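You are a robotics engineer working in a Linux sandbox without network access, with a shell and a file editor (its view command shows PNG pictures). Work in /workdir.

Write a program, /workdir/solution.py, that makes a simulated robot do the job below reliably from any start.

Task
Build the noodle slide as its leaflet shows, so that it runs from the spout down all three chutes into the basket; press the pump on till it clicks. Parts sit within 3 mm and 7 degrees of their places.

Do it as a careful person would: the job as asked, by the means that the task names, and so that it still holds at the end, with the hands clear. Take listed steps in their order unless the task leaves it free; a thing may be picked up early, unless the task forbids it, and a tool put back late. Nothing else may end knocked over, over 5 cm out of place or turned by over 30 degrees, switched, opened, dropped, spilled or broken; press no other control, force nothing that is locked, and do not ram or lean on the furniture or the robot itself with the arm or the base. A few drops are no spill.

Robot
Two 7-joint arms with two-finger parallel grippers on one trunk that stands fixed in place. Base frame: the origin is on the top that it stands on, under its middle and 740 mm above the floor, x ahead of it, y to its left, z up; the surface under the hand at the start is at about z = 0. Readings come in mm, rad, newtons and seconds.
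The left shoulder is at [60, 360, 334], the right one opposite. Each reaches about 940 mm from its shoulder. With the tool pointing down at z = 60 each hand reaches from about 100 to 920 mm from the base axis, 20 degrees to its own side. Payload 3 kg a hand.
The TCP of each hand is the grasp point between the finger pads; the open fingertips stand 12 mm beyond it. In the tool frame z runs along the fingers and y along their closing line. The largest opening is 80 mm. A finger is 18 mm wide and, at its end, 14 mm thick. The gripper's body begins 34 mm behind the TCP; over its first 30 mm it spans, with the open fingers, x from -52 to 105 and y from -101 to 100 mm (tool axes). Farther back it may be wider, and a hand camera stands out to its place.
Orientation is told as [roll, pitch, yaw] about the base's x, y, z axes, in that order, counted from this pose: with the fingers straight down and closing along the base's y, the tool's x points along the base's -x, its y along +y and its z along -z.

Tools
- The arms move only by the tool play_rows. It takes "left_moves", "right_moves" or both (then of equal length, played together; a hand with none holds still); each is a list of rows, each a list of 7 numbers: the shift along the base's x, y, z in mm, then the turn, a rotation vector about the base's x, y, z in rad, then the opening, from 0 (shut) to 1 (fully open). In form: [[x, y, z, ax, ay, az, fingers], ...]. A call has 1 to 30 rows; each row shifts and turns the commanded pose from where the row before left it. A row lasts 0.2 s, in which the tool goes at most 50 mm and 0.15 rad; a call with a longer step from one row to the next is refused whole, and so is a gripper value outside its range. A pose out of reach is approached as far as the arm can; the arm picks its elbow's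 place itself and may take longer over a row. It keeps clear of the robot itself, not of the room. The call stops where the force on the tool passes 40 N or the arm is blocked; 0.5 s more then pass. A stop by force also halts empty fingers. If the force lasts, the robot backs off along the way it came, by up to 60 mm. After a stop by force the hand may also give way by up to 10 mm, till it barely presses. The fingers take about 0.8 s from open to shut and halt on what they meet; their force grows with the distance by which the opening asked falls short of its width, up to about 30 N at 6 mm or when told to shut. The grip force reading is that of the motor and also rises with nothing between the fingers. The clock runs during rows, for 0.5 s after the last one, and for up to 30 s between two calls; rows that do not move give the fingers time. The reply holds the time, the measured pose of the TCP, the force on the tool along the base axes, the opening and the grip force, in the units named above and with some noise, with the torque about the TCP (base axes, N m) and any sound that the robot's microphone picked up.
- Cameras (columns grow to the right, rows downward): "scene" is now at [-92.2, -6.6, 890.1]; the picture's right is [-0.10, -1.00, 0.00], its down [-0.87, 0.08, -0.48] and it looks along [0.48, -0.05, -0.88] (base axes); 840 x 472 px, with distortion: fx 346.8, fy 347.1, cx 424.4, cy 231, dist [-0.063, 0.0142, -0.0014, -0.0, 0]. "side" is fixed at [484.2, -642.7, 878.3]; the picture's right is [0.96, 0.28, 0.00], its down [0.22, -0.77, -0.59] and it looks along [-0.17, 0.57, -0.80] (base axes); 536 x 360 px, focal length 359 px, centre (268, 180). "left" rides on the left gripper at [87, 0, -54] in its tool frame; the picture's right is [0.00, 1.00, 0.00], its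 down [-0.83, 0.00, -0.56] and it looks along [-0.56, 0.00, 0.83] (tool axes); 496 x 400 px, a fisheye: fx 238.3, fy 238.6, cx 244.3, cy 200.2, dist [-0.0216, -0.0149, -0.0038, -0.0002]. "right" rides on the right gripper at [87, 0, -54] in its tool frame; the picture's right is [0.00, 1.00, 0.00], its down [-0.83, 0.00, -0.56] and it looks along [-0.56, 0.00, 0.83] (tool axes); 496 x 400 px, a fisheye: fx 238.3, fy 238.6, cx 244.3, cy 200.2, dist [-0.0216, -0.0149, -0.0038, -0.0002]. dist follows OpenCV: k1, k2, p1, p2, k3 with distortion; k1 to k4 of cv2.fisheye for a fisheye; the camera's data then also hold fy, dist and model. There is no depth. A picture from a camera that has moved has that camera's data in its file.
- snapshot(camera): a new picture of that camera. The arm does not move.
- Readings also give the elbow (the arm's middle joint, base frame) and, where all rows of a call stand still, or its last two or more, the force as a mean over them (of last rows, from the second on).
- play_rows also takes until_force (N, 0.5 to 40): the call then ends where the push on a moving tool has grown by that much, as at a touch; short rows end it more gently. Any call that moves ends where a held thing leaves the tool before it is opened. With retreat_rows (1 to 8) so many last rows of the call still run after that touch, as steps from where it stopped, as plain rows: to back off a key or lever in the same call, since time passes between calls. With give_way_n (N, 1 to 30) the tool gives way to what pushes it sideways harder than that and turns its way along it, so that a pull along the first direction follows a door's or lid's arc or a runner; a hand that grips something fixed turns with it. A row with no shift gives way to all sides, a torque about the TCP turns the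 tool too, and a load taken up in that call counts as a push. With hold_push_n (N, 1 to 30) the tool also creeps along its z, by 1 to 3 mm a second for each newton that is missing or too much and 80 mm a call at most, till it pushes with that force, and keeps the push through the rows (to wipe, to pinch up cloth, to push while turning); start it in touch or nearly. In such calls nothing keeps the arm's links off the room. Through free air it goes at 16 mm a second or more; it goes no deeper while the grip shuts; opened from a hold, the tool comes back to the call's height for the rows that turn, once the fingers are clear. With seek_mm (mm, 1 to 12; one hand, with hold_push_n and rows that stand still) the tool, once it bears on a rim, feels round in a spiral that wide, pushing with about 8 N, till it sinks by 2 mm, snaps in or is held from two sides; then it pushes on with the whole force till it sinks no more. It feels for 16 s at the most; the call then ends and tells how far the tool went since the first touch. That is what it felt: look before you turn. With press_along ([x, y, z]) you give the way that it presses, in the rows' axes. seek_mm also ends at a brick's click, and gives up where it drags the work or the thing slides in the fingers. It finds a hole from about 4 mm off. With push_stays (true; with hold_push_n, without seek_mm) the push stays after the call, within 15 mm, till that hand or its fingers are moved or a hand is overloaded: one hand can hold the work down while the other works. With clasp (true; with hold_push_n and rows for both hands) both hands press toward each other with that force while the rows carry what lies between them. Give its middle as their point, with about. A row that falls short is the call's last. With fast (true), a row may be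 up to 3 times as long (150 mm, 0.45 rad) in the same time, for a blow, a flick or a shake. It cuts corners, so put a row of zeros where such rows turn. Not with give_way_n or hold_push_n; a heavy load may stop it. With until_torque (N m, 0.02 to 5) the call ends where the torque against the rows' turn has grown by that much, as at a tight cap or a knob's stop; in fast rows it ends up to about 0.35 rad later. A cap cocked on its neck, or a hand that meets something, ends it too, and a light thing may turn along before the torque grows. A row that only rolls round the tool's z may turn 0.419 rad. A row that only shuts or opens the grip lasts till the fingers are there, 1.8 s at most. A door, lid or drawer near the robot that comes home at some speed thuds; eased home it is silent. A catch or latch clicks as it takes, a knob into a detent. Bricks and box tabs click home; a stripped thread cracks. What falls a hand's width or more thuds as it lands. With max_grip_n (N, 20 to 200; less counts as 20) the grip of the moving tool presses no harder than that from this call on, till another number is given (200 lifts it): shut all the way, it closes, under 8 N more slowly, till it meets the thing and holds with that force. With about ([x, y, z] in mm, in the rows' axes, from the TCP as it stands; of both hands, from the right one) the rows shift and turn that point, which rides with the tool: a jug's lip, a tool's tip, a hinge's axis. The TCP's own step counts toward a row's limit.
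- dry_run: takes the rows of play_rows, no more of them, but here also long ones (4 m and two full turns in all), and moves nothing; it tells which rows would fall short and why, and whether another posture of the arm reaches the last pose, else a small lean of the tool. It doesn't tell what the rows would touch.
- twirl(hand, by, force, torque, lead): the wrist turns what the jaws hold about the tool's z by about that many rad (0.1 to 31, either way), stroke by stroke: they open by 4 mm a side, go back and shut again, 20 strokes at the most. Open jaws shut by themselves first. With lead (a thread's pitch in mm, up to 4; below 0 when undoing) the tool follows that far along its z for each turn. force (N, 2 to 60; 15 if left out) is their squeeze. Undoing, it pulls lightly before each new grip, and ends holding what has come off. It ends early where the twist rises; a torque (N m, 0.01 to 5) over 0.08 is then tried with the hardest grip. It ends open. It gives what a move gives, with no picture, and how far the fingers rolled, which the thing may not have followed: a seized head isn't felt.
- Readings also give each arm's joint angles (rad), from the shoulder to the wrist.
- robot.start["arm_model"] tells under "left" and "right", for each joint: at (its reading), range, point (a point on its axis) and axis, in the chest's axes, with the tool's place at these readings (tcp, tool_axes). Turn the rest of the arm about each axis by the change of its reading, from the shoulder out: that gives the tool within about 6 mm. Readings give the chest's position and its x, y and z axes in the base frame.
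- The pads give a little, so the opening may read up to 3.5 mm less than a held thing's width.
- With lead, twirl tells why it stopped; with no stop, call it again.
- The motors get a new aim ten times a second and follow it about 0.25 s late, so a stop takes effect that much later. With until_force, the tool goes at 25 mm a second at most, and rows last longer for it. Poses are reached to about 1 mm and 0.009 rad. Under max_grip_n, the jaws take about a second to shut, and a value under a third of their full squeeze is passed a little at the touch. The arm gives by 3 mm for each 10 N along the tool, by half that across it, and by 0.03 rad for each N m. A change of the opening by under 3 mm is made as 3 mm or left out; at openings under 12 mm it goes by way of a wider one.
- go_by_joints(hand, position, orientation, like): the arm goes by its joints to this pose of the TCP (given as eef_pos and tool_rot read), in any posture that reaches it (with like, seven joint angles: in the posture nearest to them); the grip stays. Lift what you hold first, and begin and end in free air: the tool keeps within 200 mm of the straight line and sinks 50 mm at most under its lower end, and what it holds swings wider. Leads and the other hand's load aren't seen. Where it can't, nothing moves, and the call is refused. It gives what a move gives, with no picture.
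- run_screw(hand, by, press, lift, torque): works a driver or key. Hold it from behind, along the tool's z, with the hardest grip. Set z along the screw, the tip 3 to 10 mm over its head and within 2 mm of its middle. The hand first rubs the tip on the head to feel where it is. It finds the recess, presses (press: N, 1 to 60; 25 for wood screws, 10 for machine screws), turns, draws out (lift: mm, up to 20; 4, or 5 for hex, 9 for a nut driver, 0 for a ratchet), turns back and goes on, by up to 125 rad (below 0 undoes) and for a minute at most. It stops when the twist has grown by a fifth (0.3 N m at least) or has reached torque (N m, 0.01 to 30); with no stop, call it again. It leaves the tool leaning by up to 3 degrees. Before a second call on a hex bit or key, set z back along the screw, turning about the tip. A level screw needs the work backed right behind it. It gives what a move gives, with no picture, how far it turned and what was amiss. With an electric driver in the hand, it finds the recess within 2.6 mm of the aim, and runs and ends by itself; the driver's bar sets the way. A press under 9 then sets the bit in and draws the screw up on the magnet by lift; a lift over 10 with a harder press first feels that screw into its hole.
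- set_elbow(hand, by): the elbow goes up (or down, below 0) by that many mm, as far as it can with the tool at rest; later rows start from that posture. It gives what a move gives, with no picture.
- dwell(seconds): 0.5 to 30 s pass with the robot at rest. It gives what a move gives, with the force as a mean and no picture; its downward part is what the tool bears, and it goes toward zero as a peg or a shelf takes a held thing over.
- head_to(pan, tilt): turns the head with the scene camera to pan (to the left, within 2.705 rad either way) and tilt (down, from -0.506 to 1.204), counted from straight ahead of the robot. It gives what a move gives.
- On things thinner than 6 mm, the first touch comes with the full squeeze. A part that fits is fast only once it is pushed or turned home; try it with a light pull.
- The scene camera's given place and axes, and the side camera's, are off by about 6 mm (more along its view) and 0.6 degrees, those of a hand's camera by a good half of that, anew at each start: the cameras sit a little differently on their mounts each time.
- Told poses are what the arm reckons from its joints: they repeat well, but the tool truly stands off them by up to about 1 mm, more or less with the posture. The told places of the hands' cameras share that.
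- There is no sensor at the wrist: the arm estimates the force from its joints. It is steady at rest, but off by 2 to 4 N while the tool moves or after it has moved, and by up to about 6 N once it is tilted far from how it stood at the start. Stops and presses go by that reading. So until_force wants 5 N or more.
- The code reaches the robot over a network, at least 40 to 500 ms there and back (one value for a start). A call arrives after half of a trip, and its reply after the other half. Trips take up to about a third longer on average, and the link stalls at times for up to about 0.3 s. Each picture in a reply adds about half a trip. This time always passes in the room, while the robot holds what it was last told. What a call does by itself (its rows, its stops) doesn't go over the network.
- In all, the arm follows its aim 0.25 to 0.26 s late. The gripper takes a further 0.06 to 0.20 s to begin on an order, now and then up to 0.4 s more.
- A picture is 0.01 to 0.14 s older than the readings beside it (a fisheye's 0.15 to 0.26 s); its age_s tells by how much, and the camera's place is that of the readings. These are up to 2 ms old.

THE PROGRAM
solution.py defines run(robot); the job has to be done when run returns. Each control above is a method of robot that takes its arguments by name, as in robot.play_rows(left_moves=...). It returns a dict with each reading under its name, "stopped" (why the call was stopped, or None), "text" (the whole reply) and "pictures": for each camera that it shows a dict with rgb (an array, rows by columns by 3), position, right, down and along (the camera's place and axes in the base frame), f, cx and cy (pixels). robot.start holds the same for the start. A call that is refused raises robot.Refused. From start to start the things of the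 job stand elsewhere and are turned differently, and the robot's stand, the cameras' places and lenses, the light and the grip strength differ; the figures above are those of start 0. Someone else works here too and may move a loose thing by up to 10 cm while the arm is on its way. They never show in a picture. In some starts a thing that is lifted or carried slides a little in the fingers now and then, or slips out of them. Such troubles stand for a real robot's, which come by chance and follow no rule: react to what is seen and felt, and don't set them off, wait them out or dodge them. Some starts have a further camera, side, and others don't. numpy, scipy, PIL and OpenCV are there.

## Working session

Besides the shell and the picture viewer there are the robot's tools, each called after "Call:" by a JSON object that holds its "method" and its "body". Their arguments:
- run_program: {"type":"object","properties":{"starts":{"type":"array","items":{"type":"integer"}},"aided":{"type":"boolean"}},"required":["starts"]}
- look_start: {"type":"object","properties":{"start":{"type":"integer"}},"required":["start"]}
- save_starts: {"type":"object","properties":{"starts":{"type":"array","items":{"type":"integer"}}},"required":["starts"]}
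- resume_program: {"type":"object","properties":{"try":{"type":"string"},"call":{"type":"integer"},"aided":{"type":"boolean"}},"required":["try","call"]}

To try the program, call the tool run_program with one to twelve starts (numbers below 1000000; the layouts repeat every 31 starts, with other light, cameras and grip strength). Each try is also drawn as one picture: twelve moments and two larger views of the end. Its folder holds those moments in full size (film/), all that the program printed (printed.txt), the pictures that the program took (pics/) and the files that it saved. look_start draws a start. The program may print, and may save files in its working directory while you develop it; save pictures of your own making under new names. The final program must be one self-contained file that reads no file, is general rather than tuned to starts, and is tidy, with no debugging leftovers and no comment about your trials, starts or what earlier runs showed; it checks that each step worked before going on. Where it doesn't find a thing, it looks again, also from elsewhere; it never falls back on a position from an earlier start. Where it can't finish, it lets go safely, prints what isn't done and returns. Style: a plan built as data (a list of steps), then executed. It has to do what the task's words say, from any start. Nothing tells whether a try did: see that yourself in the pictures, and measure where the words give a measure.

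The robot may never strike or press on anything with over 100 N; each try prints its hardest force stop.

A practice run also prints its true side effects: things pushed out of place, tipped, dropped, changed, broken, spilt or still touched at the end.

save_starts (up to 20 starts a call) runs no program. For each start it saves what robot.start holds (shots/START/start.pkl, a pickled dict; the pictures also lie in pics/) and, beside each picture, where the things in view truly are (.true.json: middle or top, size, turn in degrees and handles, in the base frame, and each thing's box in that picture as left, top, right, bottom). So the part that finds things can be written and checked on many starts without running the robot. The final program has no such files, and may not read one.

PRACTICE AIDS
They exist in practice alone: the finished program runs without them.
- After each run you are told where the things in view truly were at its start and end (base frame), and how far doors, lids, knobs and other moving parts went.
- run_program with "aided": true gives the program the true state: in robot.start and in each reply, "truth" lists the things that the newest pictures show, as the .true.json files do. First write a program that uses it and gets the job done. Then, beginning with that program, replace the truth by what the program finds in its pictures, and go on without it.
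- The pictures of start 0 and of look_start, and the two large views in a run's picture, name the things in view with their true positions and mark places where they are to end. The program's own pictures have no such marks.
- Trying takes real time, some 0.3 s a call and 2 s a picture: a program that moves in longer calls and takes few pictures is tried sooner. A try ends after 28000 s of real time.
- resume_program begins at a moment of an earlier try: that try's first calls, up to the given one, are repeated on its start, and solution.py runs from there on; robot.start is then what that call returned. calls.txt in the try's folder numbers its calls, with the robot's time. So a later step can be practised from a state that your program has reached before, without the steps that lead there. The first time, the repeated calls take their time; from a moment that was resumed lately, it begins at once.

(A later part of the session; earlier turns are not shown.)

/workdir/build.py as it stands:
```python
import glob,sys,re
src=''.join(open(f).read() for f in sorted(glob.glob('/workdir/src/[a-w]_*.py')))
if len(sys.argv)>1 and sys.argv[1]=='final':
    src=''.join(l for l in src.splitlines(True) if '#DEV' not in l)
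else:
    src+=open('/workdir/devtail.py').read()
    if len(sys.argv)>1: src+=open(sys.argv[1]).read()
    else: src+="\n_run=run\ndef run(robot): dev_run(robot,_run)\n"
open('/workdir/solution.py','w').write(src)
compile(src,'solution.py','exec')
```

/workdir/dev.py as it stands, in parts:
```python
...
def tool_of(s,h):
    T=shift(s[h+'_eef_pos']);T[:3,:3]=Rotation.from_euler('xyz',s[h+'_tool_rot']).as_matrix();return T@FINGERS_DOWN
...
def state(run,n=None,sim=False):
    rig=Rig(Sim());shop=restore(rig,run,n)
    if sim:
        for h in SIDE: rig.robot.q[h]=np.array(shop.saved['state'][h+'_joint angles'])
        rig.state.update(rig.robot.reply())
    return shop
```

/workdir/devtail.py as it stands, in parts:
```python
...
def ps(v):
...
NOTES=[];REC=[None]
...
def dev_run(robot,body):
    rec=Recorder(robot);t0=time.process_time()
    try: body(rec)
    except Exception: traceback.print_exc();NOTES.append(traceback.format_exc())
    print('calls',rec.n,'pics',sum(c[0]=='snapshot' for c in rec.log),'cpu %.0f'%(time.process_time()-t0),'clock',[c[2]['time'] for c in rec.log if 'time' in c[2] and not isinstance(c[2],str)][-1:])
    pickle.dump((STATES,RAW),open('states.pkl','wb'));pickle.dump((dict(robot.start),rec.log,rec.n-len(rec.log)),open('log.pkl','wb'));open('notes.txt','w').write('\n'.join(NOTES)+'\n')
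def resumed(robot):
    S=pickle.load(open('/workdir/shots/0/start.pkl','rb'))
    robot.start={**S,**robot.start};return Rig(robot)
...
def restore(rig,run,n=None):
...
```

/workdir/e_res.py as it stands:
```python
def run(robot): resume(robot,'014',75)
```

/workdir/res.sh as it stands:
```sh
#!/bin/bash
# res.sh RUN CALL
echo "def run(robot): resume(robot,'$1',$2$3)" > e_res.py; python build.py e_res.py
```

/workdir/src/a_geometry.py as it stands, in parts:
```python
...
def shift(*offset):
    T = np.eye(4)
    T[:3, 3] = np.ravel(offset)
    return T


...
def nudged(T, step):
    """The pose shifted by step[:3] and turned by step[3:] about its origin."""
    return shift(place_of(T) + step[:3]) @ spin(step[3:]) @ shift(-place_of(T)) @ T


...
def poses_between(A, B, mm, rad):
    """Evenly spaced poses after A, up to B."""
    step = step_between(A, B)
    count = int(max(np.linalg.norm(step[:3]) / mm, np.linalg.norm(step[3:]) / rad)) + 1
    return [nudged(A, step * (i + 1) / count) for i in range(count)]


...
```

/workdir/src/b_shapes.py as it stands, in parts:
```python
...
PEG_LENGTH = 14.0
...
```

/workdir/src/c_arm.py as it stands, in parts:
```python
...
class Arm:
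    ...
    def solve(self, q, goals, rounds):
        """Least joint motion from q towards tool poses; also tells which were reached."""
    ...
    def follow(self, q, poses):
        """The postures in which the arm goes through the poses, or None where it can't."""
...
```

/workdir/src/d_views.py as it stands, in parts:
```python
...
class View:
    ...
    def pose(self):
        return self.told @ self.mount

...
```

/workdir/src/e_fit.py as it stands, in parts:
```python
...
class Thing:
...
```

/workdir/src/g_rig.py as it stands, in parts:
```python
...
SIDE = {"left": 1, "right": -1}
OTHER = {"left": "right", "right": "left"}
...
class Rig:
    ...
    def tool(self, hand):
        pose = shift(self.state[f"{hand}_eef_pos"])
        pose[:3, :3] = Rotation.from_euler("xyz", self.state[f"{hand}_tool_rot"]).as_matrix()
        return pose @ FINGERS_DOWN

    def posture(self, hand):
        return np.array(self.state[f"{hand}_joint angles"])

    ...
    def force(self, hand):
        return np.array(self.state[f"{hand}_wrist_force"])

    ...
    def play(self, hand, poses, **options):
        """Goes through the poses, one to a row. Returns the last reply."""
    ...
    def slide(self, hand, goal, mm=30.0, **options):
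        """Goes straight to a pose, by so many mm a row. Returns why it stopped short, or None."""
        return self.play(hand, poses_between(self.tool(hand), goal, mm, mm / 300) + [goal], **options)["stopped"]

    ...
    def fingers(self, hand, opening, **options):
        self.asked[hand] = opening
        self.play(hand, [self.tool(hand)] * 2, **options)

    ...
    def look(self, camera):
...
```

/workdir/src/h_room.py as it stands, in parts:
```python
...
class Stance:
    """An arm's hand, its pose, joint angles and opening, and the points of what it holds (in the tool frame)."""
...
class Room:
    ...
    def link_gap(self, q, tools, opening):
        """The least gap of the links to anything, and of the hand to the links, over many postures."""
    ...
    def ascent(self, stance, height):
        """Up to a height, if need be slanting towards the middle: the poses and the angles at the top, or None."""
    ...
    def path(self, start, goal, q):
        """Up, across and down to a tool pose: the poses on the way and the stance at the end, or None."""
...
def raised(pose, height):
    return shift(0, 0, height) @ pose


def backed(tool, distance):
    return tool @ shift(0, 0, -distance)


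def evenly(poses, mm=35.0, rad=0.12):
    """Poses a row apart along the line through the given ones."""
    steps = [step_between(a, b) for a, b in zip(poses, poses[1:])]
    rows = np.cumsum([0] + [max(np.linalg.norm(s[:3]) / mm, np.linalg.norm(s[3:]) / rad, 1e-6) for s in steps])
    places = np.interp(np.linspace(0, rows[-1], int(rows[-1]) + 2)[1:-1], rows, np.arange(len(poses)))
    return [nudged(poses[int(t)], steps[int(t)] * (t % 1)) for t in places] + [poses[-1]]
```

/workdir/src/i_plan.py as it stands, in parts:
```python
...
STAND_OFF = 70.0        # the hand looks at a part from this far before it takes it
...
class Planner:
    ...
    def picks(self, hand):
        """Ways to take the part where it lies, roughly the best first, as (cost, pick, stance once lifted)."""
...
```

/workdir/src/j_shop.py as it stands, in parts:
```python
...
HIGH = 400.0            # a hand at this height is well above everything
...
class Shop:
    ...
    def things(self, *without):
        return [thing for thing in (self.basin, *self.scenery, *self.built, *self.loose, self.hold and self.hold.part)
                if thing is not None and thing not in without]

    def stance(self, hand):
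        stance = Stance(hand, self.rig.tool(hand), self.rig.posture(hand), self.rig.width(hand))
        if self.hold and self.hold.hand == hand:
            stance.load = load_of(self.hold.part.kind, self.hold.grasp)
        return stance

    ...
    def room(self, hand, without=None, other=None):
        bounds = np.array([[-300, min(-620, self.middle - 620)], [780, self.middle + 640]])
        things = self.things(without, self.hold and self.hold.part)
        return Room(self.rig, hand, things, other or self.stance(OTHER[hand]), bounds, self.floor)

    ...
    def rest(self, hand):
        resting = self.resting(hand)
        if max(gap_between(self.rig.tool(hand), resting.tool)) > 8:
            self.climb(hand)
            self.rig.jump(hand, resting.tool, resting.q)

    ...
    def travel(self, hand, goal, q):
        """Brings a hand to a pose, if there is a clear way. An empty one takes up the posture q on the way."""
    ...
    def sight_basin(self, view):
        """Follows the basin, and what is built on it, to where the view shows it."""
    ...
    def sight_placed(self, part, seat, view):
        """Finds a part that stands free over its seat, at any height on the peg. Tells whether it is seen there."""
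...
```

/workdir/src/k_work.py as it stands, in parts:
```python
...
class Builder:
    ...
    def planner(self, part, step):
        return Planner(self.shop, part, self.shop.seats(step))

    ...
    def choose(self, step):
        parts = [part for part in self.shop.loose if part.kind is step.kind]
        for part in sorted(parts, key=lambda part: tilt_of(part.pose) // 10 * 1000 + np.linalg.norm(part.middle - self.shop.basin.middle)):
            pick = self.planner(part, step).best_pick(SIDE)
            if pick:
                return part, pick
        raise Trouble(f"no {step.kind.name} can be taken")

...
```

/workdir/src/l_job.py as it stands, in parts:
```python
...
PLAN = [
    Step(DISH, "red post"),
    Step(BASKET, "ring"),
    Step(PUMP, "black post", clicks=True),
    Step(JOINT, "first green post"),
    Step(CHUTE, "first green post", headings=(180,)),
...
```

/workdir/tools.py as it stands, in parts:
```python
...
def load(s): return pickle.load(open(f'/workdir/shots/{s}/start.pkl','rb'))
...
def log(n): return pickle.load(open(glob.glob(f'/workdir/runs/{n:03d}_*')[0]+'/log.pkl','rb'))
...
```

```bash
cd /workdir && export OMP_NUM_THREADS=1 OPENBLAS_NUM_THREADS=1 && cat > t30.py <<'E'
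from dev import *
shop=state('015',94,sim=True);B=Builder(shop);st=PLAN[2]
for t in shop.things(): print(t.kind.name,ps(t.pose))
t0=time.process_time()
part,pick=B.choose(st);print(time.process_time()-t0)
print(pick.hand,ps(part.pose@pick.grasp.tool),pick.grasp.lean,pick.q)
shop.rest(OTHER[pick.hand])
shop.rig.fingers(pick.hand,54)
print(shop.travel(pick.hand,backed(part.pose@pick.grasp.tool,STAND_OFF),pick.q))
pl=B.planner(part,st)
for h in SIDE:
    P=sorted(itertools.islice(pl.picks(h),60),key=lambda e:e[0]);print(h,len(P))
    for c,p,l in P[:6]: print(' ',round(c,1),ps(part.pose@p.grasp.tool),'lean %.0f'%p.grasp.lean,p.grasp.tool[:3,3].round())
E
python t30.py
```

```text
basin (367.3 93.1 -0.2 y-88.2 t0.1)
leaflet (663.7 5.4 0.0 y-87.9 t0.0)
dish (373.9 123.6 35.8 y91.8 t0.1)
basket (302.9 167.2 3.7 y-148.2 t0.0)
pump (254.8 -116.7 27.9 y-172.8 t89.7)
spout (234.5 275.5 7.9 y8.4 t0.0)
chute (341.2 372.8 8.1 y-91.7 t0.0)
chute (208.9 433.3 7.9 y-13.4 t0.0)
chute (491.0 472.2 8.3 y-76.4 t0.0)
joint (352.6 -320.9 8.0 y-175.1 t0.0)
joint (400.8 -319.8 8.0 y164.4 t0.0)
joint (463.6 -223.9 8.0 y130.4 t0.0)
joint (239.3 -291.7 7.9 y-68.3 t0.0)
joint (369.9 -199.2 7.9 y19.5 t0.0)
joint (351.5 -113.9 8.0 y-74.5 t0.0)
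riser (457.5 -299.9 8.0 y-0.3 t0.0)
0.97488129
left (243.4 -118.2 29.9 y7.6 t15.3) 104.999999999895 [0.93 0.36 0.19 2.27 0.32 0.63 0.98]
True
left 27
  0.0 (242.9 -118.3 30.0 y7.6 t0.3) lean 90 [-2. -0. 12.]
  0.2 (242.9 -118.3 30.0 y-172.4 t0.3) lean 90 [-2. -0. 12.]
  1.3 (243.4 -118.2 29.9 y7.6 t15.3) lean 105 [-2. -0. 11.]
  1.3 (242.4 -118.4 29.9 y7.6 t14.7) lean 75 [-2. -0. 13.]
  1.3 (242.4 -118.4 29.9 y-172.4 t14.7) lean 75 [-2. -0. 13.]
  2.4 (243.9 -118.2 29.7 y7.6 t30.3) lean 120 [-2. -0. 11.]
right 17
  1.9 (243.4 -118.2 29.9 y7.6 t15.3) lean 105 [-2. -0. 11.]
  2.0 (242.4 -118.4 29.9 y-172.4 t14.7) lean 75 [-2. -0. 13.]
  2.3 (243.9 -118.2 29.7 y7.6 t30.3) lean 120 [-2. -0. 11.]
  3.5 (243.1 -119.4 32.3 y7.6 t15.0) lean 90 [-4.  1. 12.]
  3.5 (242.7 -117.1 32.3 y-172.4 t15.0) lean 90 [-4. -1. 12.]
  3.5 (242.7 -117.1 32.3 y7.6 t15.0) lean 90 [-4. -1. 12.]
```

```bash
cd /workdir && ./res.sh 015 94
```

```text
(no output)
```

Call:
{"method": "resume_program", "body": {"try": "015_start11", "call": 94}}

```text
start 11: the program ran to its end; ended at 827 s after 335 calls; force stops 0; side effects: none; picture: runs/016_start11/film.png
truly, at the start (base frame, mm): noodle slide basin middle [366.0, 94.0, 25.0], turned -88.0 degrees; bamboo joint middle [239.0, -292.0, 36.0], turned 21.0 degrees; bamboo chute middle [207.0, 434.0, 32.0], turned -13.0 degrees; bamboo joint middle [463.0, -224.0, 36.0], turned -139.0 degrees; bamboo joint middle [351.0, -114.0, 36.0], turned -74.0 degrees; bamboo chute middle [341.0, 374.0, 32.0], turned -92.0 degrees; bamboo joint middle [369.0, -199.0, 36.0], turned 19.0 degrees; bamboo joint middle [352.0, -321.0, 36.0], turned 5.0 degrees; bamboo joint middle [400.0, -320.0, 36.0], turned 163.0 degrees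; bamboo chute middle [490.0, 474.0, 32.0], turned -76.0 degrees; noodle basket middle [477.0, -124.0, 33.0], turned -98.0 degrees; spring onion dish middle [238.0, -197.0, 25.0], turned 121.0 degrees; riser pipe middle [457.0, -300.0, 85.0], turned -91.0 degrees; water spout middle [252.0, 279.0, 26.0], turned 8.0 degrees; water pump middle [225.0, -120.0, 28.0], turned -169.0 degrees; noodle slide leaflet middle [662.0, 6.0, 133.0], turned -88.0 degrees
truly, at the end (base frame, mm): noodle slide basin middle [365.0, 94.0, 25.0], turned -88.0 degrees; bamboo joint middle [191.0, -276.0, 23.0], turned 81.0 degrees; bamboo chute middle [387.0, 5.0, 144.0], turned -177.0 degrees; bamboo joint middle [386.0, 4.0, 106.0], turned -87.0 degrees; bamboo joint middle [297.0, 54.0, 64.0], turned -88.0 degrees; bamboo chute middle [297.0, 53.0, 102.0], turned 92.0 degrees; bamboo joint middle [386.0, 4.0, 64.0], turned 2.0 degrees; bamboo joint middle [436.0, 93.0, 64.0], turned -88.0 degrees; bamboo joint middle [436.0, 94.0, 106.0], turned 93.0 degrees; bamboo chute middle [490.0, 473.0, 32.0], turned -76.0 degrees; noodle basket middle [301.0, 168.0, 29.0], turned -136.0 degrees; spring onion dish middle [372.0, 124.0, 53.0], turned -178.0 degrees; riser pipe middle [457.0, -300.0, 85.0], turned -91.0 degrees; water spout middle [251.0, 278.0, 26.0], turned 8.0 degrees; water pump middle [432.0, 204.0, 67.0], turned -178.0 degrees
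pump: the pump is not where it was
joint: the joint is not in the fingers as it should be
joint: the right hand finds no clear way
joint: the right hand finds no clear way
joint: the left hand ended 438 mm and 69 degrees short (stopped in row 3 (left hand): the held thing left the tool; the commanded pose is now the measured one)
joint: the joint is not where it was
joint: the joint is not where it was
joint: the joint is not where it was
Giving up: the joint is not in its place
calls 429 pics 70 cpu 43 clock [827.1]
```

```bash
cd /workdir && cat runs/016*/notes.txt | cut -c1-170
```

```text
94 STEP pump black post
96 pick left (254.8 -116.7 27.9 y-172.8 t89.7) (243.4 -118.2 29.9 y7.6 t15.3) 105.00
100    loose seen <-1.4 3.1 1.6|-1.4 2.1 -1.4> 0.37 4.12
100 TROUBLE the pump is not where it was
116 pump (255.3 -120.5 27.3 y177.5 t89.2) 0.37
118 pick left (255.3 -120.5 27.3 y177.5 t89.2) (244.0 -122.0 29.4 y7.6 t15.8) 105.00
122    loose seen <-1.9 -0.4 1.5|-0.6 2.7 -0.0> 0.40 1.27
122 pump (255.0 -120.5 26.9 y177.1 t88.9) 0.34
126    gripped pump 39.00 <-0.7 -0.6 0.1|-0.0 0.4 0.1> [-0.3 -0.3 -1.1]
128    held seen <1.2 -0.7 -1.0|-2.8 -1.4 -0.2> 0.28 19
128 hand over (300.0 -76.9 230.0 y150.5 t53.4) (319.0 -87.7 245.8 y16.6 t53.4)
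134    held seen <-0.3 0.1 0.1|-0.3 -1.9 -0.2> 0.21 19
137    gripped pump 39.50 <0.3 0.3 -0.3|-0.0 0.1 -0.1> [1.0 -2.2 1.3]
143    held seen <-2.1 -0.3 -1.2|1.1 1.0 -11.9> 0.26 19
143 deliver right (432.0 201.8 71.9 y50.3 t1.4)
145    held seen <1.9 -0.0 0.3|0.1 -3.9 -3.9> 0.19 19
145    basin seen <0.5 -0.6 -0.1|-0.1 0.0 -0.0> 0.24
151    stop: stopped in row 8 (right hand): the force on the tool changed by as much as was asked; the 
151    lowered [0.5 0.7 11.1 0.3 0.3 0.1] [-0.3 -1.2 0.1]
153    placed <0.2 0.6 11.4|-0.1 0.7 0.8> 0.21 [13.0 14.0 16.0 21.0]
156    held seen <-0.4 0.1 0.3|0.1 -0.1 -4.0> 0.18 19
156    basin seen <0.3 0.3 0.1|-0.0 0.0 -0.0> 0.22
160    stop: stopped in row 9 (right hand): the force on the tool changed by as much as was asked; the 
160    lowered [-0.4 0.8 10.8 0.3 -0.5 0.3] [-1.4 1.6 0.6]
162    placed <-0.5 0.1 1.1|-0.4 0.1 -2.7> 0.22 [22.0 17.0 15.0 14.0]
165    basin seen <-0.4 -0.3 -0.0|-0.0 -0.0 -0.1> 0.26
165    placed <-0.3 -0.0 -0.1|-0.4 0.5 0.2> 0.22 [22.0 22.0 14.0 13.0]
168    stop: stopped in row 17 (right hand): the force on the tool changed by as much as was asked; the
168    pressed 4.31 [-1.3 -0.9 0.1] 
169    stop: stopped in row 4 (right hand): the force on the tool changed by as much as was asked; the 
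169    pressed 4.31 [-0.2 -1.4 1.6] 
170    stop: stopped in row 5 (right hand): the force on the tool changed by as much as was asked; the 
170    pressed 4.31 [0.0 -1.0 0.6] 
171    stop: stopped in row 4 (right hand): the force on the tool changed by as much as was asked; the 
171    pressed 4.31 [0.2 -0.7 1.1] 
174    placed <-0.3 -0.2 0.3|-0.5 -0.7 0.3> 0.20 [20.0 20.0 20.0 10.0]
174 STEP joint first green post
174 pick right (351.5 -113.9 8.0 y-74.5 t0.0) (351.5 -113.9 42.0 y-164.5 t0.0) 0.00
179    loose seen <-0.2 0.6 0.7|-0.1 -0.0 0.4> 0.33 0.30
179 joint (351.5 -113.7 8.0 y-72.9 t0.0) 0.30
183    gripped joint 30.00 <-0.2 0.1 -0.4|-0.0 0.0 -0.1> [-0.5 -0.4 0.1]
184    stop: stopped in row 12 (right hand): the held thing left the tool; the commanded pose is now th
185    held seen (-2.0 1.4 12.1 y26.8 t9.6) 0.17 19
185 deliver right (300.6 54.8 82.1 y-151.5 t9.6)
187    held seen (1.2 0.1 -0.1 y24.6 t16.2) 0.00 19
187 TROUBLE the joint is not in the fingers as it should be
200 joint (352.6 -119.1 8.0 y17.2 t0.0) 0.35
202 pick left (352.6 -119.1 8.0 y17.2 t0.0) (352.6 -119.1 42.0 y-117.8 t0.0) 0.00
206    loose seen <-1.8 0.5 0.5|-0.3 0.1 0.4> 0.34 1.91
206 joint (351.7 -118.8 8.2 y19.4 t0.0) 0.27
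210    gripped joint 30.00 <0.2 -0.6 0.6|-0.0 0.0 0.0> [1.0 1.2 -1.2]
212    held seen <-0.5 -0.6 -0.7|-0.1 0.2 1.9> 0.37 1
212 deliver left (298.2 53.8 68.5 y-131.5 t0.2)
214    held seen <0.0 -0.0 -0.0|0.0 0.0 0.3> 0.37 1
214    basin seen <-0.3 -1.5 0.6|0.0 -0.0 -0.1> 0.25
220    stop: stopped in row 6 (left hand): the force on the tool changed by as much as was asked; the c
220    lowered [0.2 0.4 11.4 -0.1 0.0 -0.1] [0.0 1.4 -1.9]
222    placed <-0.1 -0.0 0.5|-0.3 0.0 -0.1> 0.28 [28.0 19.0 16.0 10.0]
225    basin seen <-0.1 -0.3 -0.5|0.0 -0.0 0.2> 0.35
225    placed <-0.1 0.1 0.2|-0.2 -0.2 0.3> 0.29 [29.0 29.0 15.0 13.0]
225 STEP chute first green post
227 pick right (341.2 372.8 8.1 y-91.7 t0.0) (341.2 372.7 51.4 y-91.7 t5.0) 5.00
231    loose seen <-0.2 0.1 -1.2|0.1 0.0 -0.0> 0.44 0.74
231 chute (341.2 372.9 8.0 y-91.7 t0.0) 0.42
235    gripped chute 38.60 <-0.4 0.0 -0.8|-0.3 0.1 0.1> [0.7 0.0 0.7]
237    held seen <0.2 0.0 0.7|0.6 -0.2 0.0> 0.37 1
237 deliver right (295.9 54.4 122.6 y91.9 t5.4)
239    held seen <-0.1 -0.1 -0.0|-0.3 -0.0 -0.0> 0.44 1
239    basin seen <-0.0 1.2 -0.2|-0.1 0.0 0.1> 0.27
242    lowered [-0.2 0.2 -0.1 0.0 0.0 -0.3] [-0.5 -1.0 2.5]
245    basin seen <-0.1 0.4 0.3|0.0 0.0 -0.1> 0.29
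245    placed <-0.3 -0.1 -0.1|0.2 0.2 -0.3> 0.48 [48.0 48.0 48.0 48.0]
245 STEP joint second green post
247 pick left (369.9 -199.2 7.9 y19.5 t0.0) (369.9 -199.2 41.9 y-160.5 t0.0) 0.00
251    loose seen <-0.8 0.2 1.3|0.0 0.3 -0.5> 0.37 1.29
251 joint (369.2 -199.3 8.2 y19.1 t0.0) 0.29
255    gripped joint 30.00 <-0.3 -0.2 -0.9|0.1 -0.1 -0.3> [-0.2 2.7 -0.8]
257    held seen <0.3 -0.2 -0.8|0.1 -0.1 0.8> 0.40 1
257 deliver left (386.1 3.7 70.1 y-177.2 t0.1)
259    held seen <0.1 0.0 -0.0|-0.0 -0.1 -0.1> 0.36 1
259    basin seen <-0.2 -1.5 0.3|0.0 -0.0 -0.1> 0.27
264    lowered [0.2 -0.2 0.6 0.1 0.2 0.1] [-0.6 1.4 0.9]
267    basin seen <0.2 0.0 -0.3|-0.0 -0.0 -0.0> 0.27
267    placed <-0.0 -0.0 1.0|-0.1 0.3 0.6> 0.35 [35.0 35.0 18.0 16.0]
267 STEP joint second green post
269 pick right (463.6 -223.9 8.0 y130.4 t0.0) (463.6 -223.9 42.0 y-94.6 t0.0) 0.00
270 TROUBLE the right hand finds no clear way
283 pick right (463.6 -223.9 8.0 y130.4 t0.0) (463.6 -223.9 42.0 y-94.6 t0.0) 0.00
284 TROUBLE the right hand finds no clear way
298 pick right (463.6 -223.9 8.0 y130.4 t0.0) (463.6 -223.9 42.0 y-94.6 t0.0) 0.00
301    loose seen <0.4 -0.1 0.3|0.0 -0.1 0.7> 0.29 0.16
301 joint (463.5 -223.8 8.0 y131.3 t0.0) 0.31
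305    gripped joint 30.00 <0.3 -0.3 -0.5|0.4 0.3 0.4> [-1.0 -0.2 0.4]
307    held seen <0.3 -0.3 -1.4|0.1 0.1 0.2> 0.34 1
307 deliver right (385.1 3.7 111.2 y-43.0 t0.3)
309    held seen <-0.4 -0.1 0.3|0.0 0.2 0.7> 0.29 19
309    basin seen <-0.1 0.6 -0.4|-0.0 0.0 -0.0> 0.23
312    stop: stopped in row 13 (right hand): the force on the tool changed by as much as was asked; the
312    lowered [0.1 -0.2 0.9 0.1 0.1 -0.2] [-0.2 -0.9 1.2]
315    basin seen <0.0 -0.4 0.1|0.0 0.0 -0.1> 0.21
315    placed <0.1 -0.3 1.4|0.2 -0.1 0.2> 0.27 [27.0 27.0 27.0 12.0]
315 STEP chute second green post
317 pick left (208.9 433.3 7.9 y-13.4 t0.0) (248.7 423.9 47.4 y-13.3 t35.0) 35.00
320    loose seen <-0.4 0.1 -0.6|0.2 0.0 -0.1> 0.46 0.24
320 chute (208.8 433.4 7.9 y-13.4 t0.0) 0.44
324    gripped chute 38.90 <-0.3 0.5 0.2|-0.2 0.1 -0.1> [-0.5 1.2 -0.9]
326    held seen <0.5 0.4 0.1|0.3 -0.2 -0.2> 0.38 1
326 deliver left (343.5 2.2 158.7 y-177.9 t35.3)
328    held seen <-0.1 0.0 0.1|-0.0 0.0 0.0> 0.47 1
328    basin seen <0.5 -0.6 0.3|0.0 -0.0 0.4> 0.21
331    lowered [0.3 0.2 -0.3 0.1 0.0 0.1] [-0.3 2.2 -1.5]
334    basin seen <-0.4 -0.3 -0.6|-0.0 -0.0 -0.2> 0.23
334    placed <-0.3 -0.1 -0.5|0.2 -0.3 0.3> 0.45 [45.0 45.0 45.0 44.0]
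334 STEP joint third green post
334 pick left (239.3 -291.7 7.9 y-68.3 t0.0) (239.3 -291.7 41.9 y-143.3 t0.0) 0.00
337    loose seen <-0.7 -1.0 1.0|-0.3 -0.1 -0.8> 0.35 1.46
337 joint (238.6 -291.7 8.1 y-66.9 t0.0) 0.28
341    gripped joint 29.80 <0.0 0.2 -0.0|0.3 0.1 0.2> [0.2 0.3 -1.7]
343    held seen <-0.1 0.2 -1.2|0.6 -0.1 -0.0> 0.36 1
343 deliver left (434.3 93.0 68.4 y-73.5 t0.3)
344    stop: stopped in row 3 (left hand): the held thing left the tool; the commanded pose is now the 
344 TROUBLE the left hand ended 438 mm and 69 degrees short (stopped in row 3 (left hand): the held thing left the tool; the commanded pose is now the measured one)
351 joint (219.3 -281.3 21.2 y165.4 t90.5) 0.28
353 pick left (352.6 -320.9 8.0 y-175.1 t0.0) (352.6 -320.9 42.0 y19.9 t0.0) 0.00
357    loose seen <1.2 0.1 -0.1|0.1 0.1 0.7> 0.31 1.04
357 joint (352.2 -320.9 7.8 y-174.5 t0.0) 0.30
361    gripped joint 29.80 <0.2 0.3 -0.1|0.3 0.0 -0.2> [-1.3 1.2 -0.4]
363    held seen <1.4 0.3 -1.2|0.2 0.1 1.1> 0.37 1
363 deliver left (434.7 91.8 68.5 y-72.1 t0.2)
365    held seen <-0.1 0.0 0.1|0.0 -0.3 -0.7> 0.32 19
365    basin seen <0.5 0.8 0.3|-0.1 -0.1 -0.6> 0.28
369    stop: stopped in row 7 (left hand): the force on the tool changed by as much as was asked; the c
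369    lowered [-0.1 0.7 12.3 0.0 0.2 -0.3] [0.0 -1.0 -2.6]
371    placed <0.1 -0.1 0.5|-0.6 0.2 0.3> 0.23 [23.0 16.0 14.0 9.0]
374    basin seen <-0.4 0.2 -0.2|-0.0 0.0 0.3> 0.31
374    placed <0.1 0.3 0.9|-0.5 0.4 1.2> 0.30 [29.0 30.0 29.0 13.0]
374 STEP joint third green post
374 pick left (400.8 -319.8 8.0 y164.4 t0.0) (400.3 -319.6 41.9 y-30.6 t15.0) 15.00
377    loose seen <1.6 0.8 -0.2|-0.1 -0.5 -0.2> 0.32 1.45
377 joint (400.2 -320.1 7.8 y164.6 t0.0) 0.28
381    gripped joint 29.60 <0.5 -0.2 0.6|-0.0 -0.0 0.4> [-0.6 0.1 -1.5]
383    held seen <1.5 -0.3 -1.2|0.5 0.1 1.2> 0.36 1
383 deliver left (435.0 91.6 110.0 y-101.5 t15.1)
385    held seen <-0.1 0.0 0.0|0.2 -0.4 0.7> 0.33 19
385    basin seen <-0.9 -0.0 0.4|0.0 0.0 0.2> 0.32
391    lowered [0.1 0.0 0.9 -0.2 -0.1 0.0] [-1.7 -0.2 4.4]
394    basin seen <0.9 0.1 -0.2|0.0 0.0 -0.1> 0.32
394    placed <-0.0 -0.0 -0.2|-0.1 0.1 -0.2> 0.28 [28.0 28.0 14.0 10.0]
394 STEP joint third green post
394 pick left (219.3 -281.3 21.2 y165.4 t90.5) (208.9 -279.7 23.0 y171.2 t14.5) 105.00
397    loose seen <-3.2 -0.6 0.8|0.5 1.1 -2.4> 0.40 2.77
397 TROUBLE the joint is not where it was
403 joint (218.9 -281.3 17.2 y168.0 t91.6) 0.30
405 pick left (218.9 -281.3 17.2 y168.0 t91.6) (208.5 -279.7 18.9 y171.1 t13.4) 105.00
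409    loose seen <-1.2 -0.7 -0.4|1.2 -9.7 0.0> 0.20 4.52
409 TROUBLE the joint is not where it was
415 joint (218.7 -281.3 18.5 y168.5 t92.3) 0.28
417 pick left (218.7 -281.3 18.5 y168.5 t92.3) (208.3 -279.7 20.1 y171.2 t12.7) 105.00
421    loose seen <-1.5 -0.9 2.3|0.8 -5.8 -1.6> 0.28 4.92
421 TROUBLE the joint is not where it was
427 joint (219.3 -281.2 21.7 y174.4 t90.3) 0.30
```

View /workdir/runs/016_start11/film.png

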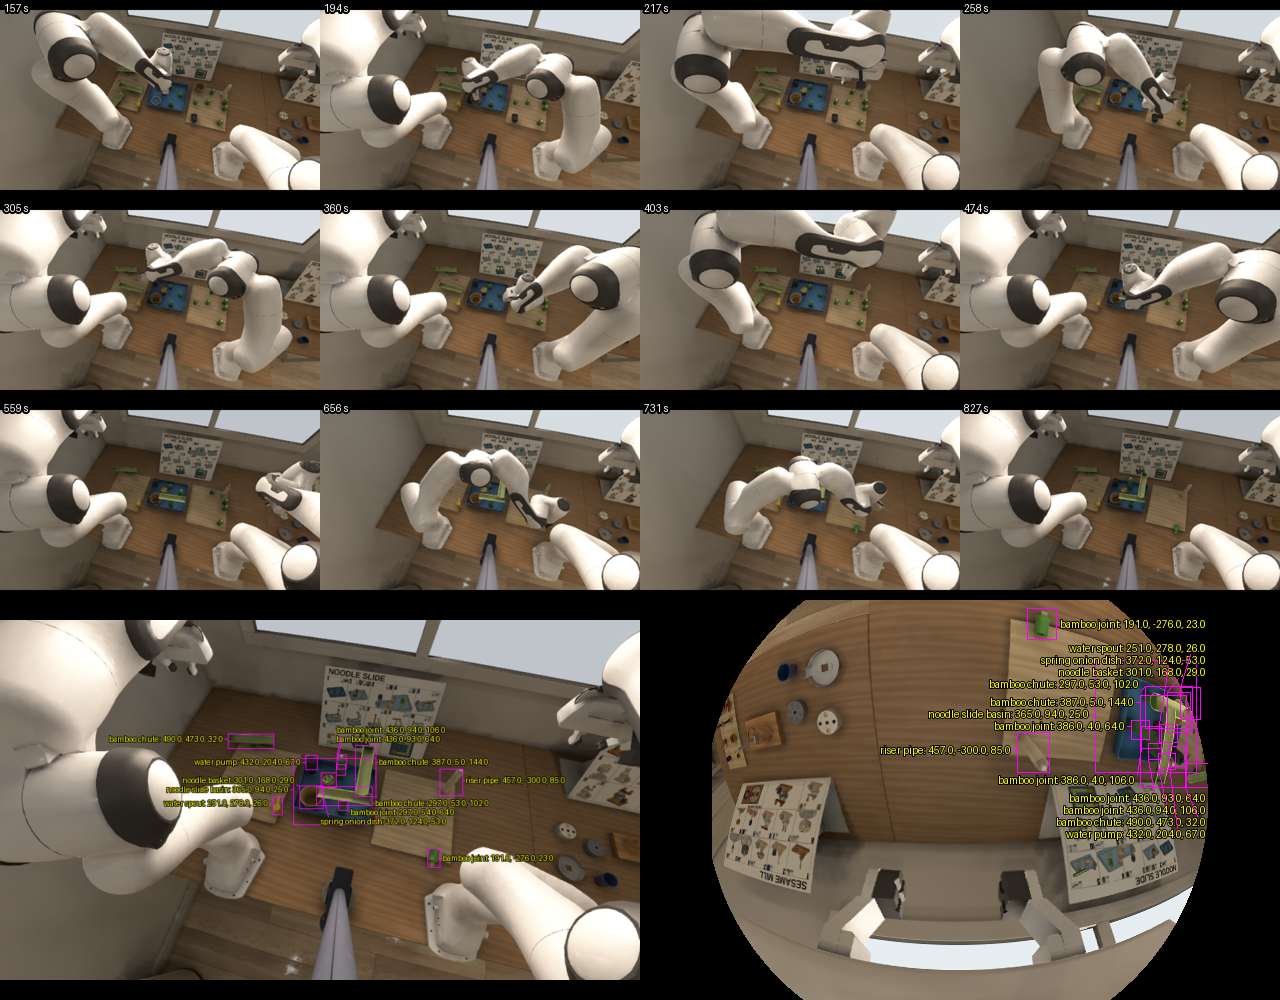

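```bash
cd /workdir && cat > e_3.py <<'E'
def run(robot):
    def body(rec):
        rec.n=174;shop=restore(resumed(rec),'016',174);rig=shop.rig;hand='right'
        part=shop.stacks['black post'][-1]
        rig.fingers(hand,0)
        tip = part.pose @ shift(0, 0, part.kind.top + PEG_LENGTH + 9)
        rig.slide(hand,raised(rig.tool(hand),-90),3,until_force=5)
        print('touch',rig.tool(hand)[2,3]-tip[2,3])
        for f in (15,20,25,30,35,40):
            r=rig.play(hand, poses_between(rig.tool(hand), raised(rig.tool(hand), -20), 1, 0.1), until_force=f)
            print(f,rig.tool(hand)[2,3]-tip[2,3],rig.force(hand),[k for k in r if not k.startswith(('left','right'))],r['text'][:330].replace('\n','|'))
            if 'click' in r['text']: print(r['text'][-400:]);break
        rig.slide(hand,raised(rig.tool(hand),60),10)
        rig.fingers(hand,80)
        v=rig.look(hand);shop.sight_basin(v)
        shop.sight_placed(Thing(part.kind, part.pose), part.pose, v)
        print(NOTES[-2:])
    dev_run(robot,body)
E
python build.py e_3.py; python - <<'E'
import pickle
S,L,n0=pickle.load(open('/workdir/runs/016_start11/log.pkl','rb'))
for i in (183,184,343,344):
    n,k,r=L[i-n0-1];print(i,n,{a:b for a,b in r.items() if 'grip' in a or not a.startswith(('left','right','text','pict','chest','head'))})
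E
```

```text
183 play_rows {'stopped': None, 'time': 361.7, 'left_grip_width': 54.0, 'left_gripper_force': 0.1, 'right_grip_width': 30.0, 'right_gripper_force': 35.3, 'stops so far': '1, the hardest at 40 N'}
184 play_rows {'stopped': 'stopped in row 12 (right hand): the held thing left the tool; the commanded pose is now the measured one', 'time': 364.4, 'left_grip_width': 54.0, 'left_gripper_force': 0.0, 'right_grip_width': 0.0, 'right_gripper_force': 25.2, 'stops so far': '1, the hardest at 40 N', 'stopped in row 12 (right hand)': 'the held thing left the tool; the commanded pose is now the measured one'}
343 snapshot {'stopped': None, 'taken': ''}
344 play_rows {'stopped': 'stopped in row 3 (left hand): the held thing left the tool; the commanded pose is now the measured one', 'time': 661.7, 'left_grip_width': 0.0, 'left_gripper_force': 27.3, 'right_grip_width': 44.0, 'right_gripper_force': 0.1, 'stops so far': '1, the hardest at 40 N', 'stopped in row 3 (left hand)': 'the held thing left the tool; the commanded pose is now the measured one'}
```

Call:
{"method": "resume_program", "body": {"try": "016_start11", "call": 174}}

```text
start 11: the program ran to its end; ended at 373 s after 11 calls; force stops 1, the hardest at 41 N; side effects: none; picture: runs/017_start11/film.png
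truly, at the start (base frame, mm): noodle slide basin middle [366.0, 94.0, 25.0], turned -88.0 degrees; bamboo joint middle [239.0, -292.0, 36.0], turned 21.0 degrees; bamboo chute middle [207.0, 434.0, 32.0], turned -13.0 degrees; bamboo joint middle [463.0, -224.0, 36.0], turned -139.0 degrees; bamboo joint middle [351.0, -114.0, 36.0], turned -74.0 degrees; bamboo chute middle [341.0, 374.0, 32.0], turned -92.0 degrees; bamboo joint middle [369.0, -199.0, 36.0], turned 19.0 degrees; bamboo joint middle [352.0, -321.0, 36.0], turned 5.0 degrees; bamboo joint middle [400.0, -320.0, 36.0], turned 163.0 degrees; bamboo chute middle [490.0, 474.0, 32.0], turned -76.0 degrees; noodle basket middle [477.0, -124.0, 33.0], turned -98.0 degrees; spring onion dish middle [238.0, -197.0, 25.0], turned 121.0 degrees; riser pipe middle [457.0, -300.0, 85.0], turned -91.0 degrees; water spout middle [252.0, 279.0, 26.0], turned 8.0 degrees; water pump middle [225.0, -120.0, 28.0], turned -169.0 degrees; noodle slide leaflet middle [662.0, 6.0, 133.0], turned -88.0 degrees
truly, at the end (base frame, mm): noodle slide basin middle [366.0, 94.0, 25.0], turned -88.0 degrees; bamboo joint middle [239.0, -292.0, 36.0], turned 21.0 degrees; bamboo chute middle [207.0, 434.0, 32.0], turned -13.0 degrees; bamboo joint middle [463.0, -224.0, 36.0], turned -139.0 degrees; bamboo joint middle [351.0, -114.0, 36.0], turned -74.0 degrees; bamboo chute middle [341.0, 374.0, 32.0], turned -92.0 degrees; bamboo joint middle [370.0, -199.0, 36.0], turned 19.0 degrees; bamboo joint middle [352.0, -321.0, 36.0], turned 5.0 degrees; bamboo joint middle [400.0, -320.0, 36.0], turned 163.0 degrees; bamboo chute middle [490.0, 474.0, 32.0], turned -76.0 degrees; noodle basket middle [302.0, 168.0, 29.0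], turned -136.0 degrees; spring onion dish middle [373.0, 124.0, 53.0], turned -178.0 degrees; riser pipe middle [457.0, -300.0, 85.0], turned -91.0 degrees; water spout middle [252.0, 279.0, 26.0], turned 8.0 degrees; water pump middle [433.0, 204.0, 66.0], turned -178.0 degrees; chute board middle [341.0, 403.0, 11.0], turned -92.0 degrees
.3, 512.4, 449.9]|left_tool_rot: [0.005, 0.002, -0.005]|left_wrist_force: [-0.7, 1.5, -2.2]|left_wrist_torque: [-0.16, 0.02, -0.03]|left_grip_width: 54.0|left_gripper_force: 0.0|left_joint angles: [-0.433, -0.651, -0.007, 2.379, -0.01, 1.412, -0.442]|left_elbow: [-54.0, 308.0, 635.0]|right_eef_pos: 
25 3.405746484877696 [0.2 0.4 1.5] ['stopped', 'text', 'time', 'chest position', 'chest axes', 'head pan, tilt', 'stops so far', 'stopped in row 13 (right hand)', 'pictures'] time: 357.1|left_eef_pos: [380.3, 512.3, 449.9]|left_tool_rot: [0.005, 0.002, -0.005]|left_wrist_force: [-0.5, 1.4, -2.4]|left_wrist_torque: [-0.11, 0.09, 0.0]|left_grip_width: 54.0|left_gripper_force: 0.1|left_joint angles: [-0.433, -0.651, -0.007, 2.379, -0.01, 1.412, -0.442]|left_elbow: [-54.0, 308.0, 635.0]|right_eef_pos: [4
30 3.405746484877696 [ 0.1 -0.4  1.2] ['stopped', 'text', 'time', 'chest position', 'chest axes', 'head pan, tilt', 'stops so far', 'stopped in row 14 (right hand)', 'pictures'] time: 360.6|left_eef_pos: [380.3, 512.3, 449.9]|left_tool_rot: [0.005, 0.002, -0.005]|left_wrist_force: [-0.4, 1.5, -2.5]|left_wrist_torque: [-0.16, 0.05, -0.01]|left_grip_width: 54.0|left_gripper_force: 0.1|left_joint angles: [-0.433, -0.651, -0.007, 2.379, -0.01, 1.412, -0.442]|left_elbow: [-54.0, 308.0, 635.0]|right_eef_pos: 
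35 3.405746484877696 [-0.9 -1.1  1.5] ['stopped', 'text', 'time', 'chest position', 'chest axes', 'head pan, tilt', 'stops so far', 'stopped in row 17 (right hand)', 'pictures'] time: 364.7|left_eef_pos: [380.3, 512.3, 449.9]|left_tool_rot: [0.005, 0.002, -0.005]|left_wrist_force: [-0.2, 1.0, -1.6]|left_wrist_torque: [-0.09, 0.09, 0.03]|left_grip_width: 54.0|left_gripper_force: 0.0|left_joint angles: [-0.433, -0.651, -0.007, 2.379, -0.01, 1.412, -0.442]|left_elbow: [-54.0, 308.0, 635.0]|right_eef_pos: [
40 3.405746484877696 [-0.4 -1.   2. ] ['stopped', 'text', 'time', 'chest position', 'chest axes', 'head pan, tilt', 'stops so far', 'stopped in row 19 (right hand)', 'pictures'] time: 369.0|left_eef_pos: [380.3, 512.3, 449.9]|left_tool_rot: [0.005, 0.002, -0.005]|left_wrist_force: [-0.4, 0.8, -2.0]|left_wrist_torque: [-0.06, 0.1, 0.05]|left_grip_width: 54.0|left_gripper_force: 0.1|left_joint angles: [-0.433, -0.651, -0.007, 2.379, -0.01, 1.412, -0.442]|left_elbow: [-54.0, 308.0, 635.0]|right_eef_pos: [4
['185    basin seen <-0.4 0.2 0.2|0.0 0.0 0.1> 0.27', '185    placed <-0.1 -0.1 -1.1|-0.6 -0.6 0.4> 0.21 [21.0 21.0 13.0 10.0]']
calls 185 pics 1 cpu 1 clock [372.6]
```

```bash
cd /workdir && python - <<'E'
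import pickle
for run in ('017','016'):
  S,L,n0=pickle.load(open(f'/workdir/runs/{run}_start11/log.pkl','rb'))
  keys={}
  for i,(n,k,r) in enumerate(L,n0+1):
    if isinstance(r,str): continue
    for a in r:
        if not a.startswith(('left','right','stopped in')): keys.setdefault(a,[]).append(i)
    if run=='017' and n=='play_rows': print(i,k.get('until_force'),r['right_eef_pos'],r['right_wrist_force'],r['text'].split('head pan')[1][20:])
  print({a:(v[:3],len(v)) for a,v in keys.items()})
E
head -c 1200 runs/017*/printed.txt; tail -12 runs/017*/calls.txt | cut -c1-200
```

```text
175 None [432.9, 202.3, 164.1] [-1.4, 0.3, 0.4] stops so far: 1, the hardest at 40 N
176 5 [433.0, 203.1, 108.3] [-1.1, -0.2, 0.6] stops so far: 1, the hardest at 40 N
stopped in row 21 (right hand): the force on the tool changed by as much as was asked; the commanded pose now lies on the row's line, as far along as the tool got
177 15 [432.9, 202.1, 108.2] [-1.3, -0.5, 1.8] stops so far: 1, the hardest at 40 N
stopped in row 11 (right hand): the force on the tool changed by as much as was asked; the commanded pose now lies on the row's line, as far along as the tool got
178 20 [433.1, 202.7, 107.2] [-0.8, 0.1, 1.8] heard: snap
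stops so far: 1, the hardest at 40 N
stopped in row 13 (right hand): the force on the tool changed by as much as was asked; the commanded pose now lies on the row's line, as far along as the tool got
179 25 [433.3, 203.0, 107.2] [0.2, 0.4, 1.5] stops so far: 1, the hardest at 40 N
stopped in row 13 (right hand): the force on the tool changed by as much as was asked; the commanded pose now lies on the row's line, as far along as the tool got
180 30 [432.8, 202.5, 107.2] [0.1, -0.4, 1.2] stops so far: 1, the hardest at 40 N
stopped in row 14 (right hand): the force on the tool changed by as much as was asked; the commanded pose now lies on the row's line, as far along as the tool got
181 35 [432.6, 202.8, 107.2] [-0.9, -1.1, 1.5] stops so far: 1, the hardest at 40 N
stopped in row 17 (right hand): the force on the tool changed by as much as was asked; the commanded pose now lies on the row's line, as far along as the tool got
182 40 [432.9, 203.0, 107.2] [-0.4, -1.0, 2.0] stops so far: 2, the hardest at 41 N
stopped in row 19 (right hand): the force on the tool passed its limit at 41 N (the readings are from after the stop); the commanded pose is now the measured one
183 None [432.3, 202.7, 166.8] [-0.1, -0.4, -0.1] stops so far: 2, the hardest at 41 N
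184 None [432.3, 202.6, 166.6] [0.0, -0.5, -0.2] stops so far: 2, the hardest at 41 N
{'stopped': ([175, 176, 177], 11), 'text': ([175, 176, 177], 11), 'time': ([175, 176, 177], 10), 'chest position': ([175, 176, 177], 10), 'chest axes': ([175, 176, 177], 10), 'head pan, tilt': ([175, 176, 177], 10), 'stops so far': ([175, 176, 177], 10), 'pictures': ([175, 176, 177], 11), 'heard': ([178], 1), 'taken': ([185], 1)}
{'stopped': ([95, 96, 97], 335), 'text': ([95, 96, 97], 335), 'time': ([95, 96, 97], 265), 'chest position': ([95, 96, 97], 265), 'chest axes': ([95, 96, 97], 265), 'head pan, tilt': ([95, 96, 97], 265), 'stops so far': ([95, 96, 97], 265), 'pictures': ([95, 96, 97], 335), 'taken': ([100, 106, 108], 70)}
touch 4.50574648487769
15 4.405746484877696 [-1.3 -0.5  1.8] ['stopped', 'text', 'time', 'chest position', 'chest axes', 'head pan, tilt', 'stops so far', 'stopped in row 11 (right hand)', 'pictures'] time: 350.8|left_eef_pos: [380.3, 512.3, 449.9]|left_tool_rot: [0.005, 0.002, -0.005]|left_wrist_force: [-0.9, 0.9, -2.3]|left_wrist_torque: [-0.06, 0.02, -0.04]|left_grip_width: 54.0|left_gripper_force: 0.2|left_joint angles: [-0.433, -0.651, -0.007, 2.379, -0.01, 1.412, -0.442]|left_elbow: [-54.0, 308.0, 635.0]|right_eef_pos: 
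20 3.405746484877696 [-0.8  0.1  1.8] ['stopped', 'text', 'time', 'chest position', 'chest axes', 'head pan, tilt', 'heard', 'stops so far', 'stopped in row 13 (right hand)', 'pictures'] time: 353.9|left_eef_pos: [380.3, 512.4, 449.9]|left_tool_rot: [0.005, 0.002, -0.005]|left_wrist_force: [-0.7, 1.5, -2.2]|left_wrist_torque: [-0.16, 0.02, -0.03]|left_grip_width: 54.0|left_gripper_force: 0.0|left_joint angles: [-0.433, -0.651, -0.007, 2.379, -0.01, 1.412, -0.442]|left_elbow: [-54.0, 308.0, 635.0]|right_eef_pos: 
25 3.405746484877696 [0.2 0.4 1.5] ['stopped', 'text', 'time', 'chest position', 'chest axes', 'head pan, tilt', 'stops so far', 'stopped in row 13 (r174 341.1 s snapshot
175 343.2 s play_rows
176 348.0 s play_rows
177 350.8 s play_rows
178 353.9 s play_rows
179 357.1 s play_rows
180 360.6 s play_rows
181 364.7 s play_rows
182 369.0 s play_rows
183 371.0 s play_rows
184 372.6 s play_rows
185 372.7 s snapshot
```

```bash
cd /workdir && export OMP_NUM_THREADS=1 OPENBLAS_NUM_THREADS=1 && cat > t30.py <<'E'
from dev import *
shop=state('016',267,sim=True);B=Builder(shop);st=PLAN[6]
for h in SIDE: print(h,ps(shop.rig.tool(h)),shop.rig.posture(h))
part,pick=B.choose(st)
hand=pick.hand
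print(pick.hand,ps(part.pose@pick.grasp.tool),pick.grasp.lean,pick.q)
shop.rest(OTHER[hand]);shop.rig.fingers(hand,44)
goal=backed(part.pose@pick.grasp.tool,STAND_OFF);room=shop.room(hand);s=Stance(hand,goal,pick.q,44)
poses=evenly([goal,raised(goal,400-goal[2,3])]);Q=room.arm.follow(pick.q,poses)
print(None if Q is None else room.link_gap(Q,poses,44),[round(room.hand_gap(p,44),1) for p in poses],room.hand_gap(goal,44))
print(room.ascent(s,HIGH) is not None,room.path(shop.stance(hand),goal,pick.q) is not None)
E
python t30.py; sed -n 173,205p runs/016*/calls.txt | tr '\n' ';'
```

```text
left (383.7 3.6 140.0 y-177.3 t0.1) [ 0.73  0.14  0.1   2.46 -0.03  0.54 -2.24]
right (380.3 -449.4 450.0 y-0.1 t0.1) [-0.27 -0.72  0.    2.43 -0.    1.44 -0.27]
right (463.6 -223.9 42.0 y-94.6 t0.0) 0.0 [ 1.09  0.13 -0.73  2.64  0.22  0.41  1.82]
None [np.float64(25.0), np.float64(25.0), np.float64(25.0), np.float64(25.0), np.float64(25.0), np.float64(25.0), np.float64(25.0), np.float64(25.0), np.float64(25.0)] 14.74915766932651
False False
173 341.0 s play_rows;174 341.1 s snapshot;175 343.6 s play_rows;176 345.6 s play_rows;177 350.7 s go_by_joints;178 353.5 s play_rows;179 353.6 s snapshot;180 355.8 s play_rows;181 356.8 s play_rows;182 360.1 s play_rows;183 361.7 s play_rows;184 364.4 s play_rows;185 364.5 s snapshot;186 367.5 s play_rows;187 367.6 s snapshot;188 370.1 s play_rows;189 371.7 s play_rows;190 374.3 s dwell;191 376.5 s play_rows;192 379.8 s go_by_joints;193 381.7 s play_rows;194 381.8 s snapshot;195 385.3 s play_rows;196 385.4 s snapshot;197 388.1 s play_rows;198 388.1 s snapshot;199 391.0 s play_rows;200 391.1 s snapshot;201 394.7 s play_rows;202 398.4 s go_by_joints;203 399.6 s play_rows;204 402.9 s go_by_joints;205 405.7 s play_rows;
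```

```bash
cd /workdir && export OMP_NUM_THREADS=1 OPENBLAS_NUM_THREADS=1 && cat > t31.py <<'E'
from dev import *
S,L,n0=pickle.load(open(glob.glob(f'/workdir/runs/{sys.argv[1]}*/log.pkl')[0],'rb'))
print(np.array([ARMS['left'].low,ARMS['left'].high]))
st=dict(S)
for i,(n,k,r) in enumerate(L,n0+1):
    if isinstance(r,str): print(i,r);continue
    for h in SIDE:
        if n=='play_rows' and h+'_moves' in k and not r['stopped']:
            T=tool_of(st,h);q=np.array(st[h+'_joint angles']);q0=q.copy()
            for row in k[h+'_moves']:
                T=nudged(T,np.array(row[:6]));q=ARMS[h].solve(q,T,5)[0][0]
            e=np.array(r[h+'_joint angles'])-q
            if np.abs(e).max()>float(sys.argv[2]): print(i,h,len(k[h+'_moves']),q0,np.array(r[h+'_joint angles']),e)
        if n=='go_by_joints' and k['hand']==h:
            e=np.array(r[h+'_joint angles'])-k['like']
            if np.abs(e).max()>.05: print(i,'jump',h,e)
    if n not in('snapshot','dry_run'): st.update(r)
E
python t31.py 016 0.12
```

```text
[[-2.86 -1.73 -2.86  0.1  -2.86 -0.58 -3.65]
 [ 2.86  1.73  2.86  3.04  2.86  3.12  2.08]]
98 jump left [-0.07  0.    0.06 -0.    0.   -0.   -0.  ]
120 jump left [-0.06  0.    0.06 -0.    0.    0.   -0.  ]
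204 jump left [-0.08 -0.    0.09  0.   -0.   -0.    0.  ]
306 right 13 [ 0.25  0.32  0.06  2.61 -0.06  0.22  2.  ] [ 0.37  0.14 -0.04  2.64  0.04  0.37  1.94] [ 0.14 -0.   -0.13  0.    0.05  0.   -0.04]
355 jump left [-0.07 -0.    0.07  0.   -0.02 -0.    0.01]
400 left 9 [ 0.87  0.73  0.47  1.64 -0.1   0.95 -1.98] [ 0.81  0.5   0.57  1.43 -0.03  1.37 -1.96] [-0.03  0.01  0.02  0.15 -0.01 -0.15 -0.01]
407 jump left [-0.19  0.    0.2   0.   -0.01 -0.01  0.01]
408 left 13 [ 0.84  0.07  0.27  1.78  0.17  1.42 -2.23] [ 0.83  0.8   0.52  1.66 -0.2   0.89 -1.93] [-0.2   0.06  0.23 -0.   -0.23  0.01  0.13]
412 left 9 [ 0.81  0.75  0.53  1.65 -0.18  0.94 -1.94] [ 0.75  0.51  0.65  1.44 -0.08  1.37 -1.93] [-0.03  0.01  0.01  0.14 -0.02 -0.15 -0.01]
419 jump left [-0.16  0.    0.16 -0.   -0.01 -0.    0.01]
420 left 13 [ 0.88  0.07  0.23  1.79  0.16  1.42 -2.22] [ 0.82  0.8   0.53  1.67 -0.23  0.87 -1.91] [-0.24  0.07  0.28  0.   -0.27  0.01  0.15]
424 left 9 [ 0.8   0.75  0.55  1.66 -0.21  0.93 -1.92] [ 0.74  0.51  0.67  1.45 -0.1   1.36 -1.92] [-0.03  0.01  0.01  0.14 -0.01 -0.14 -0.01]
```

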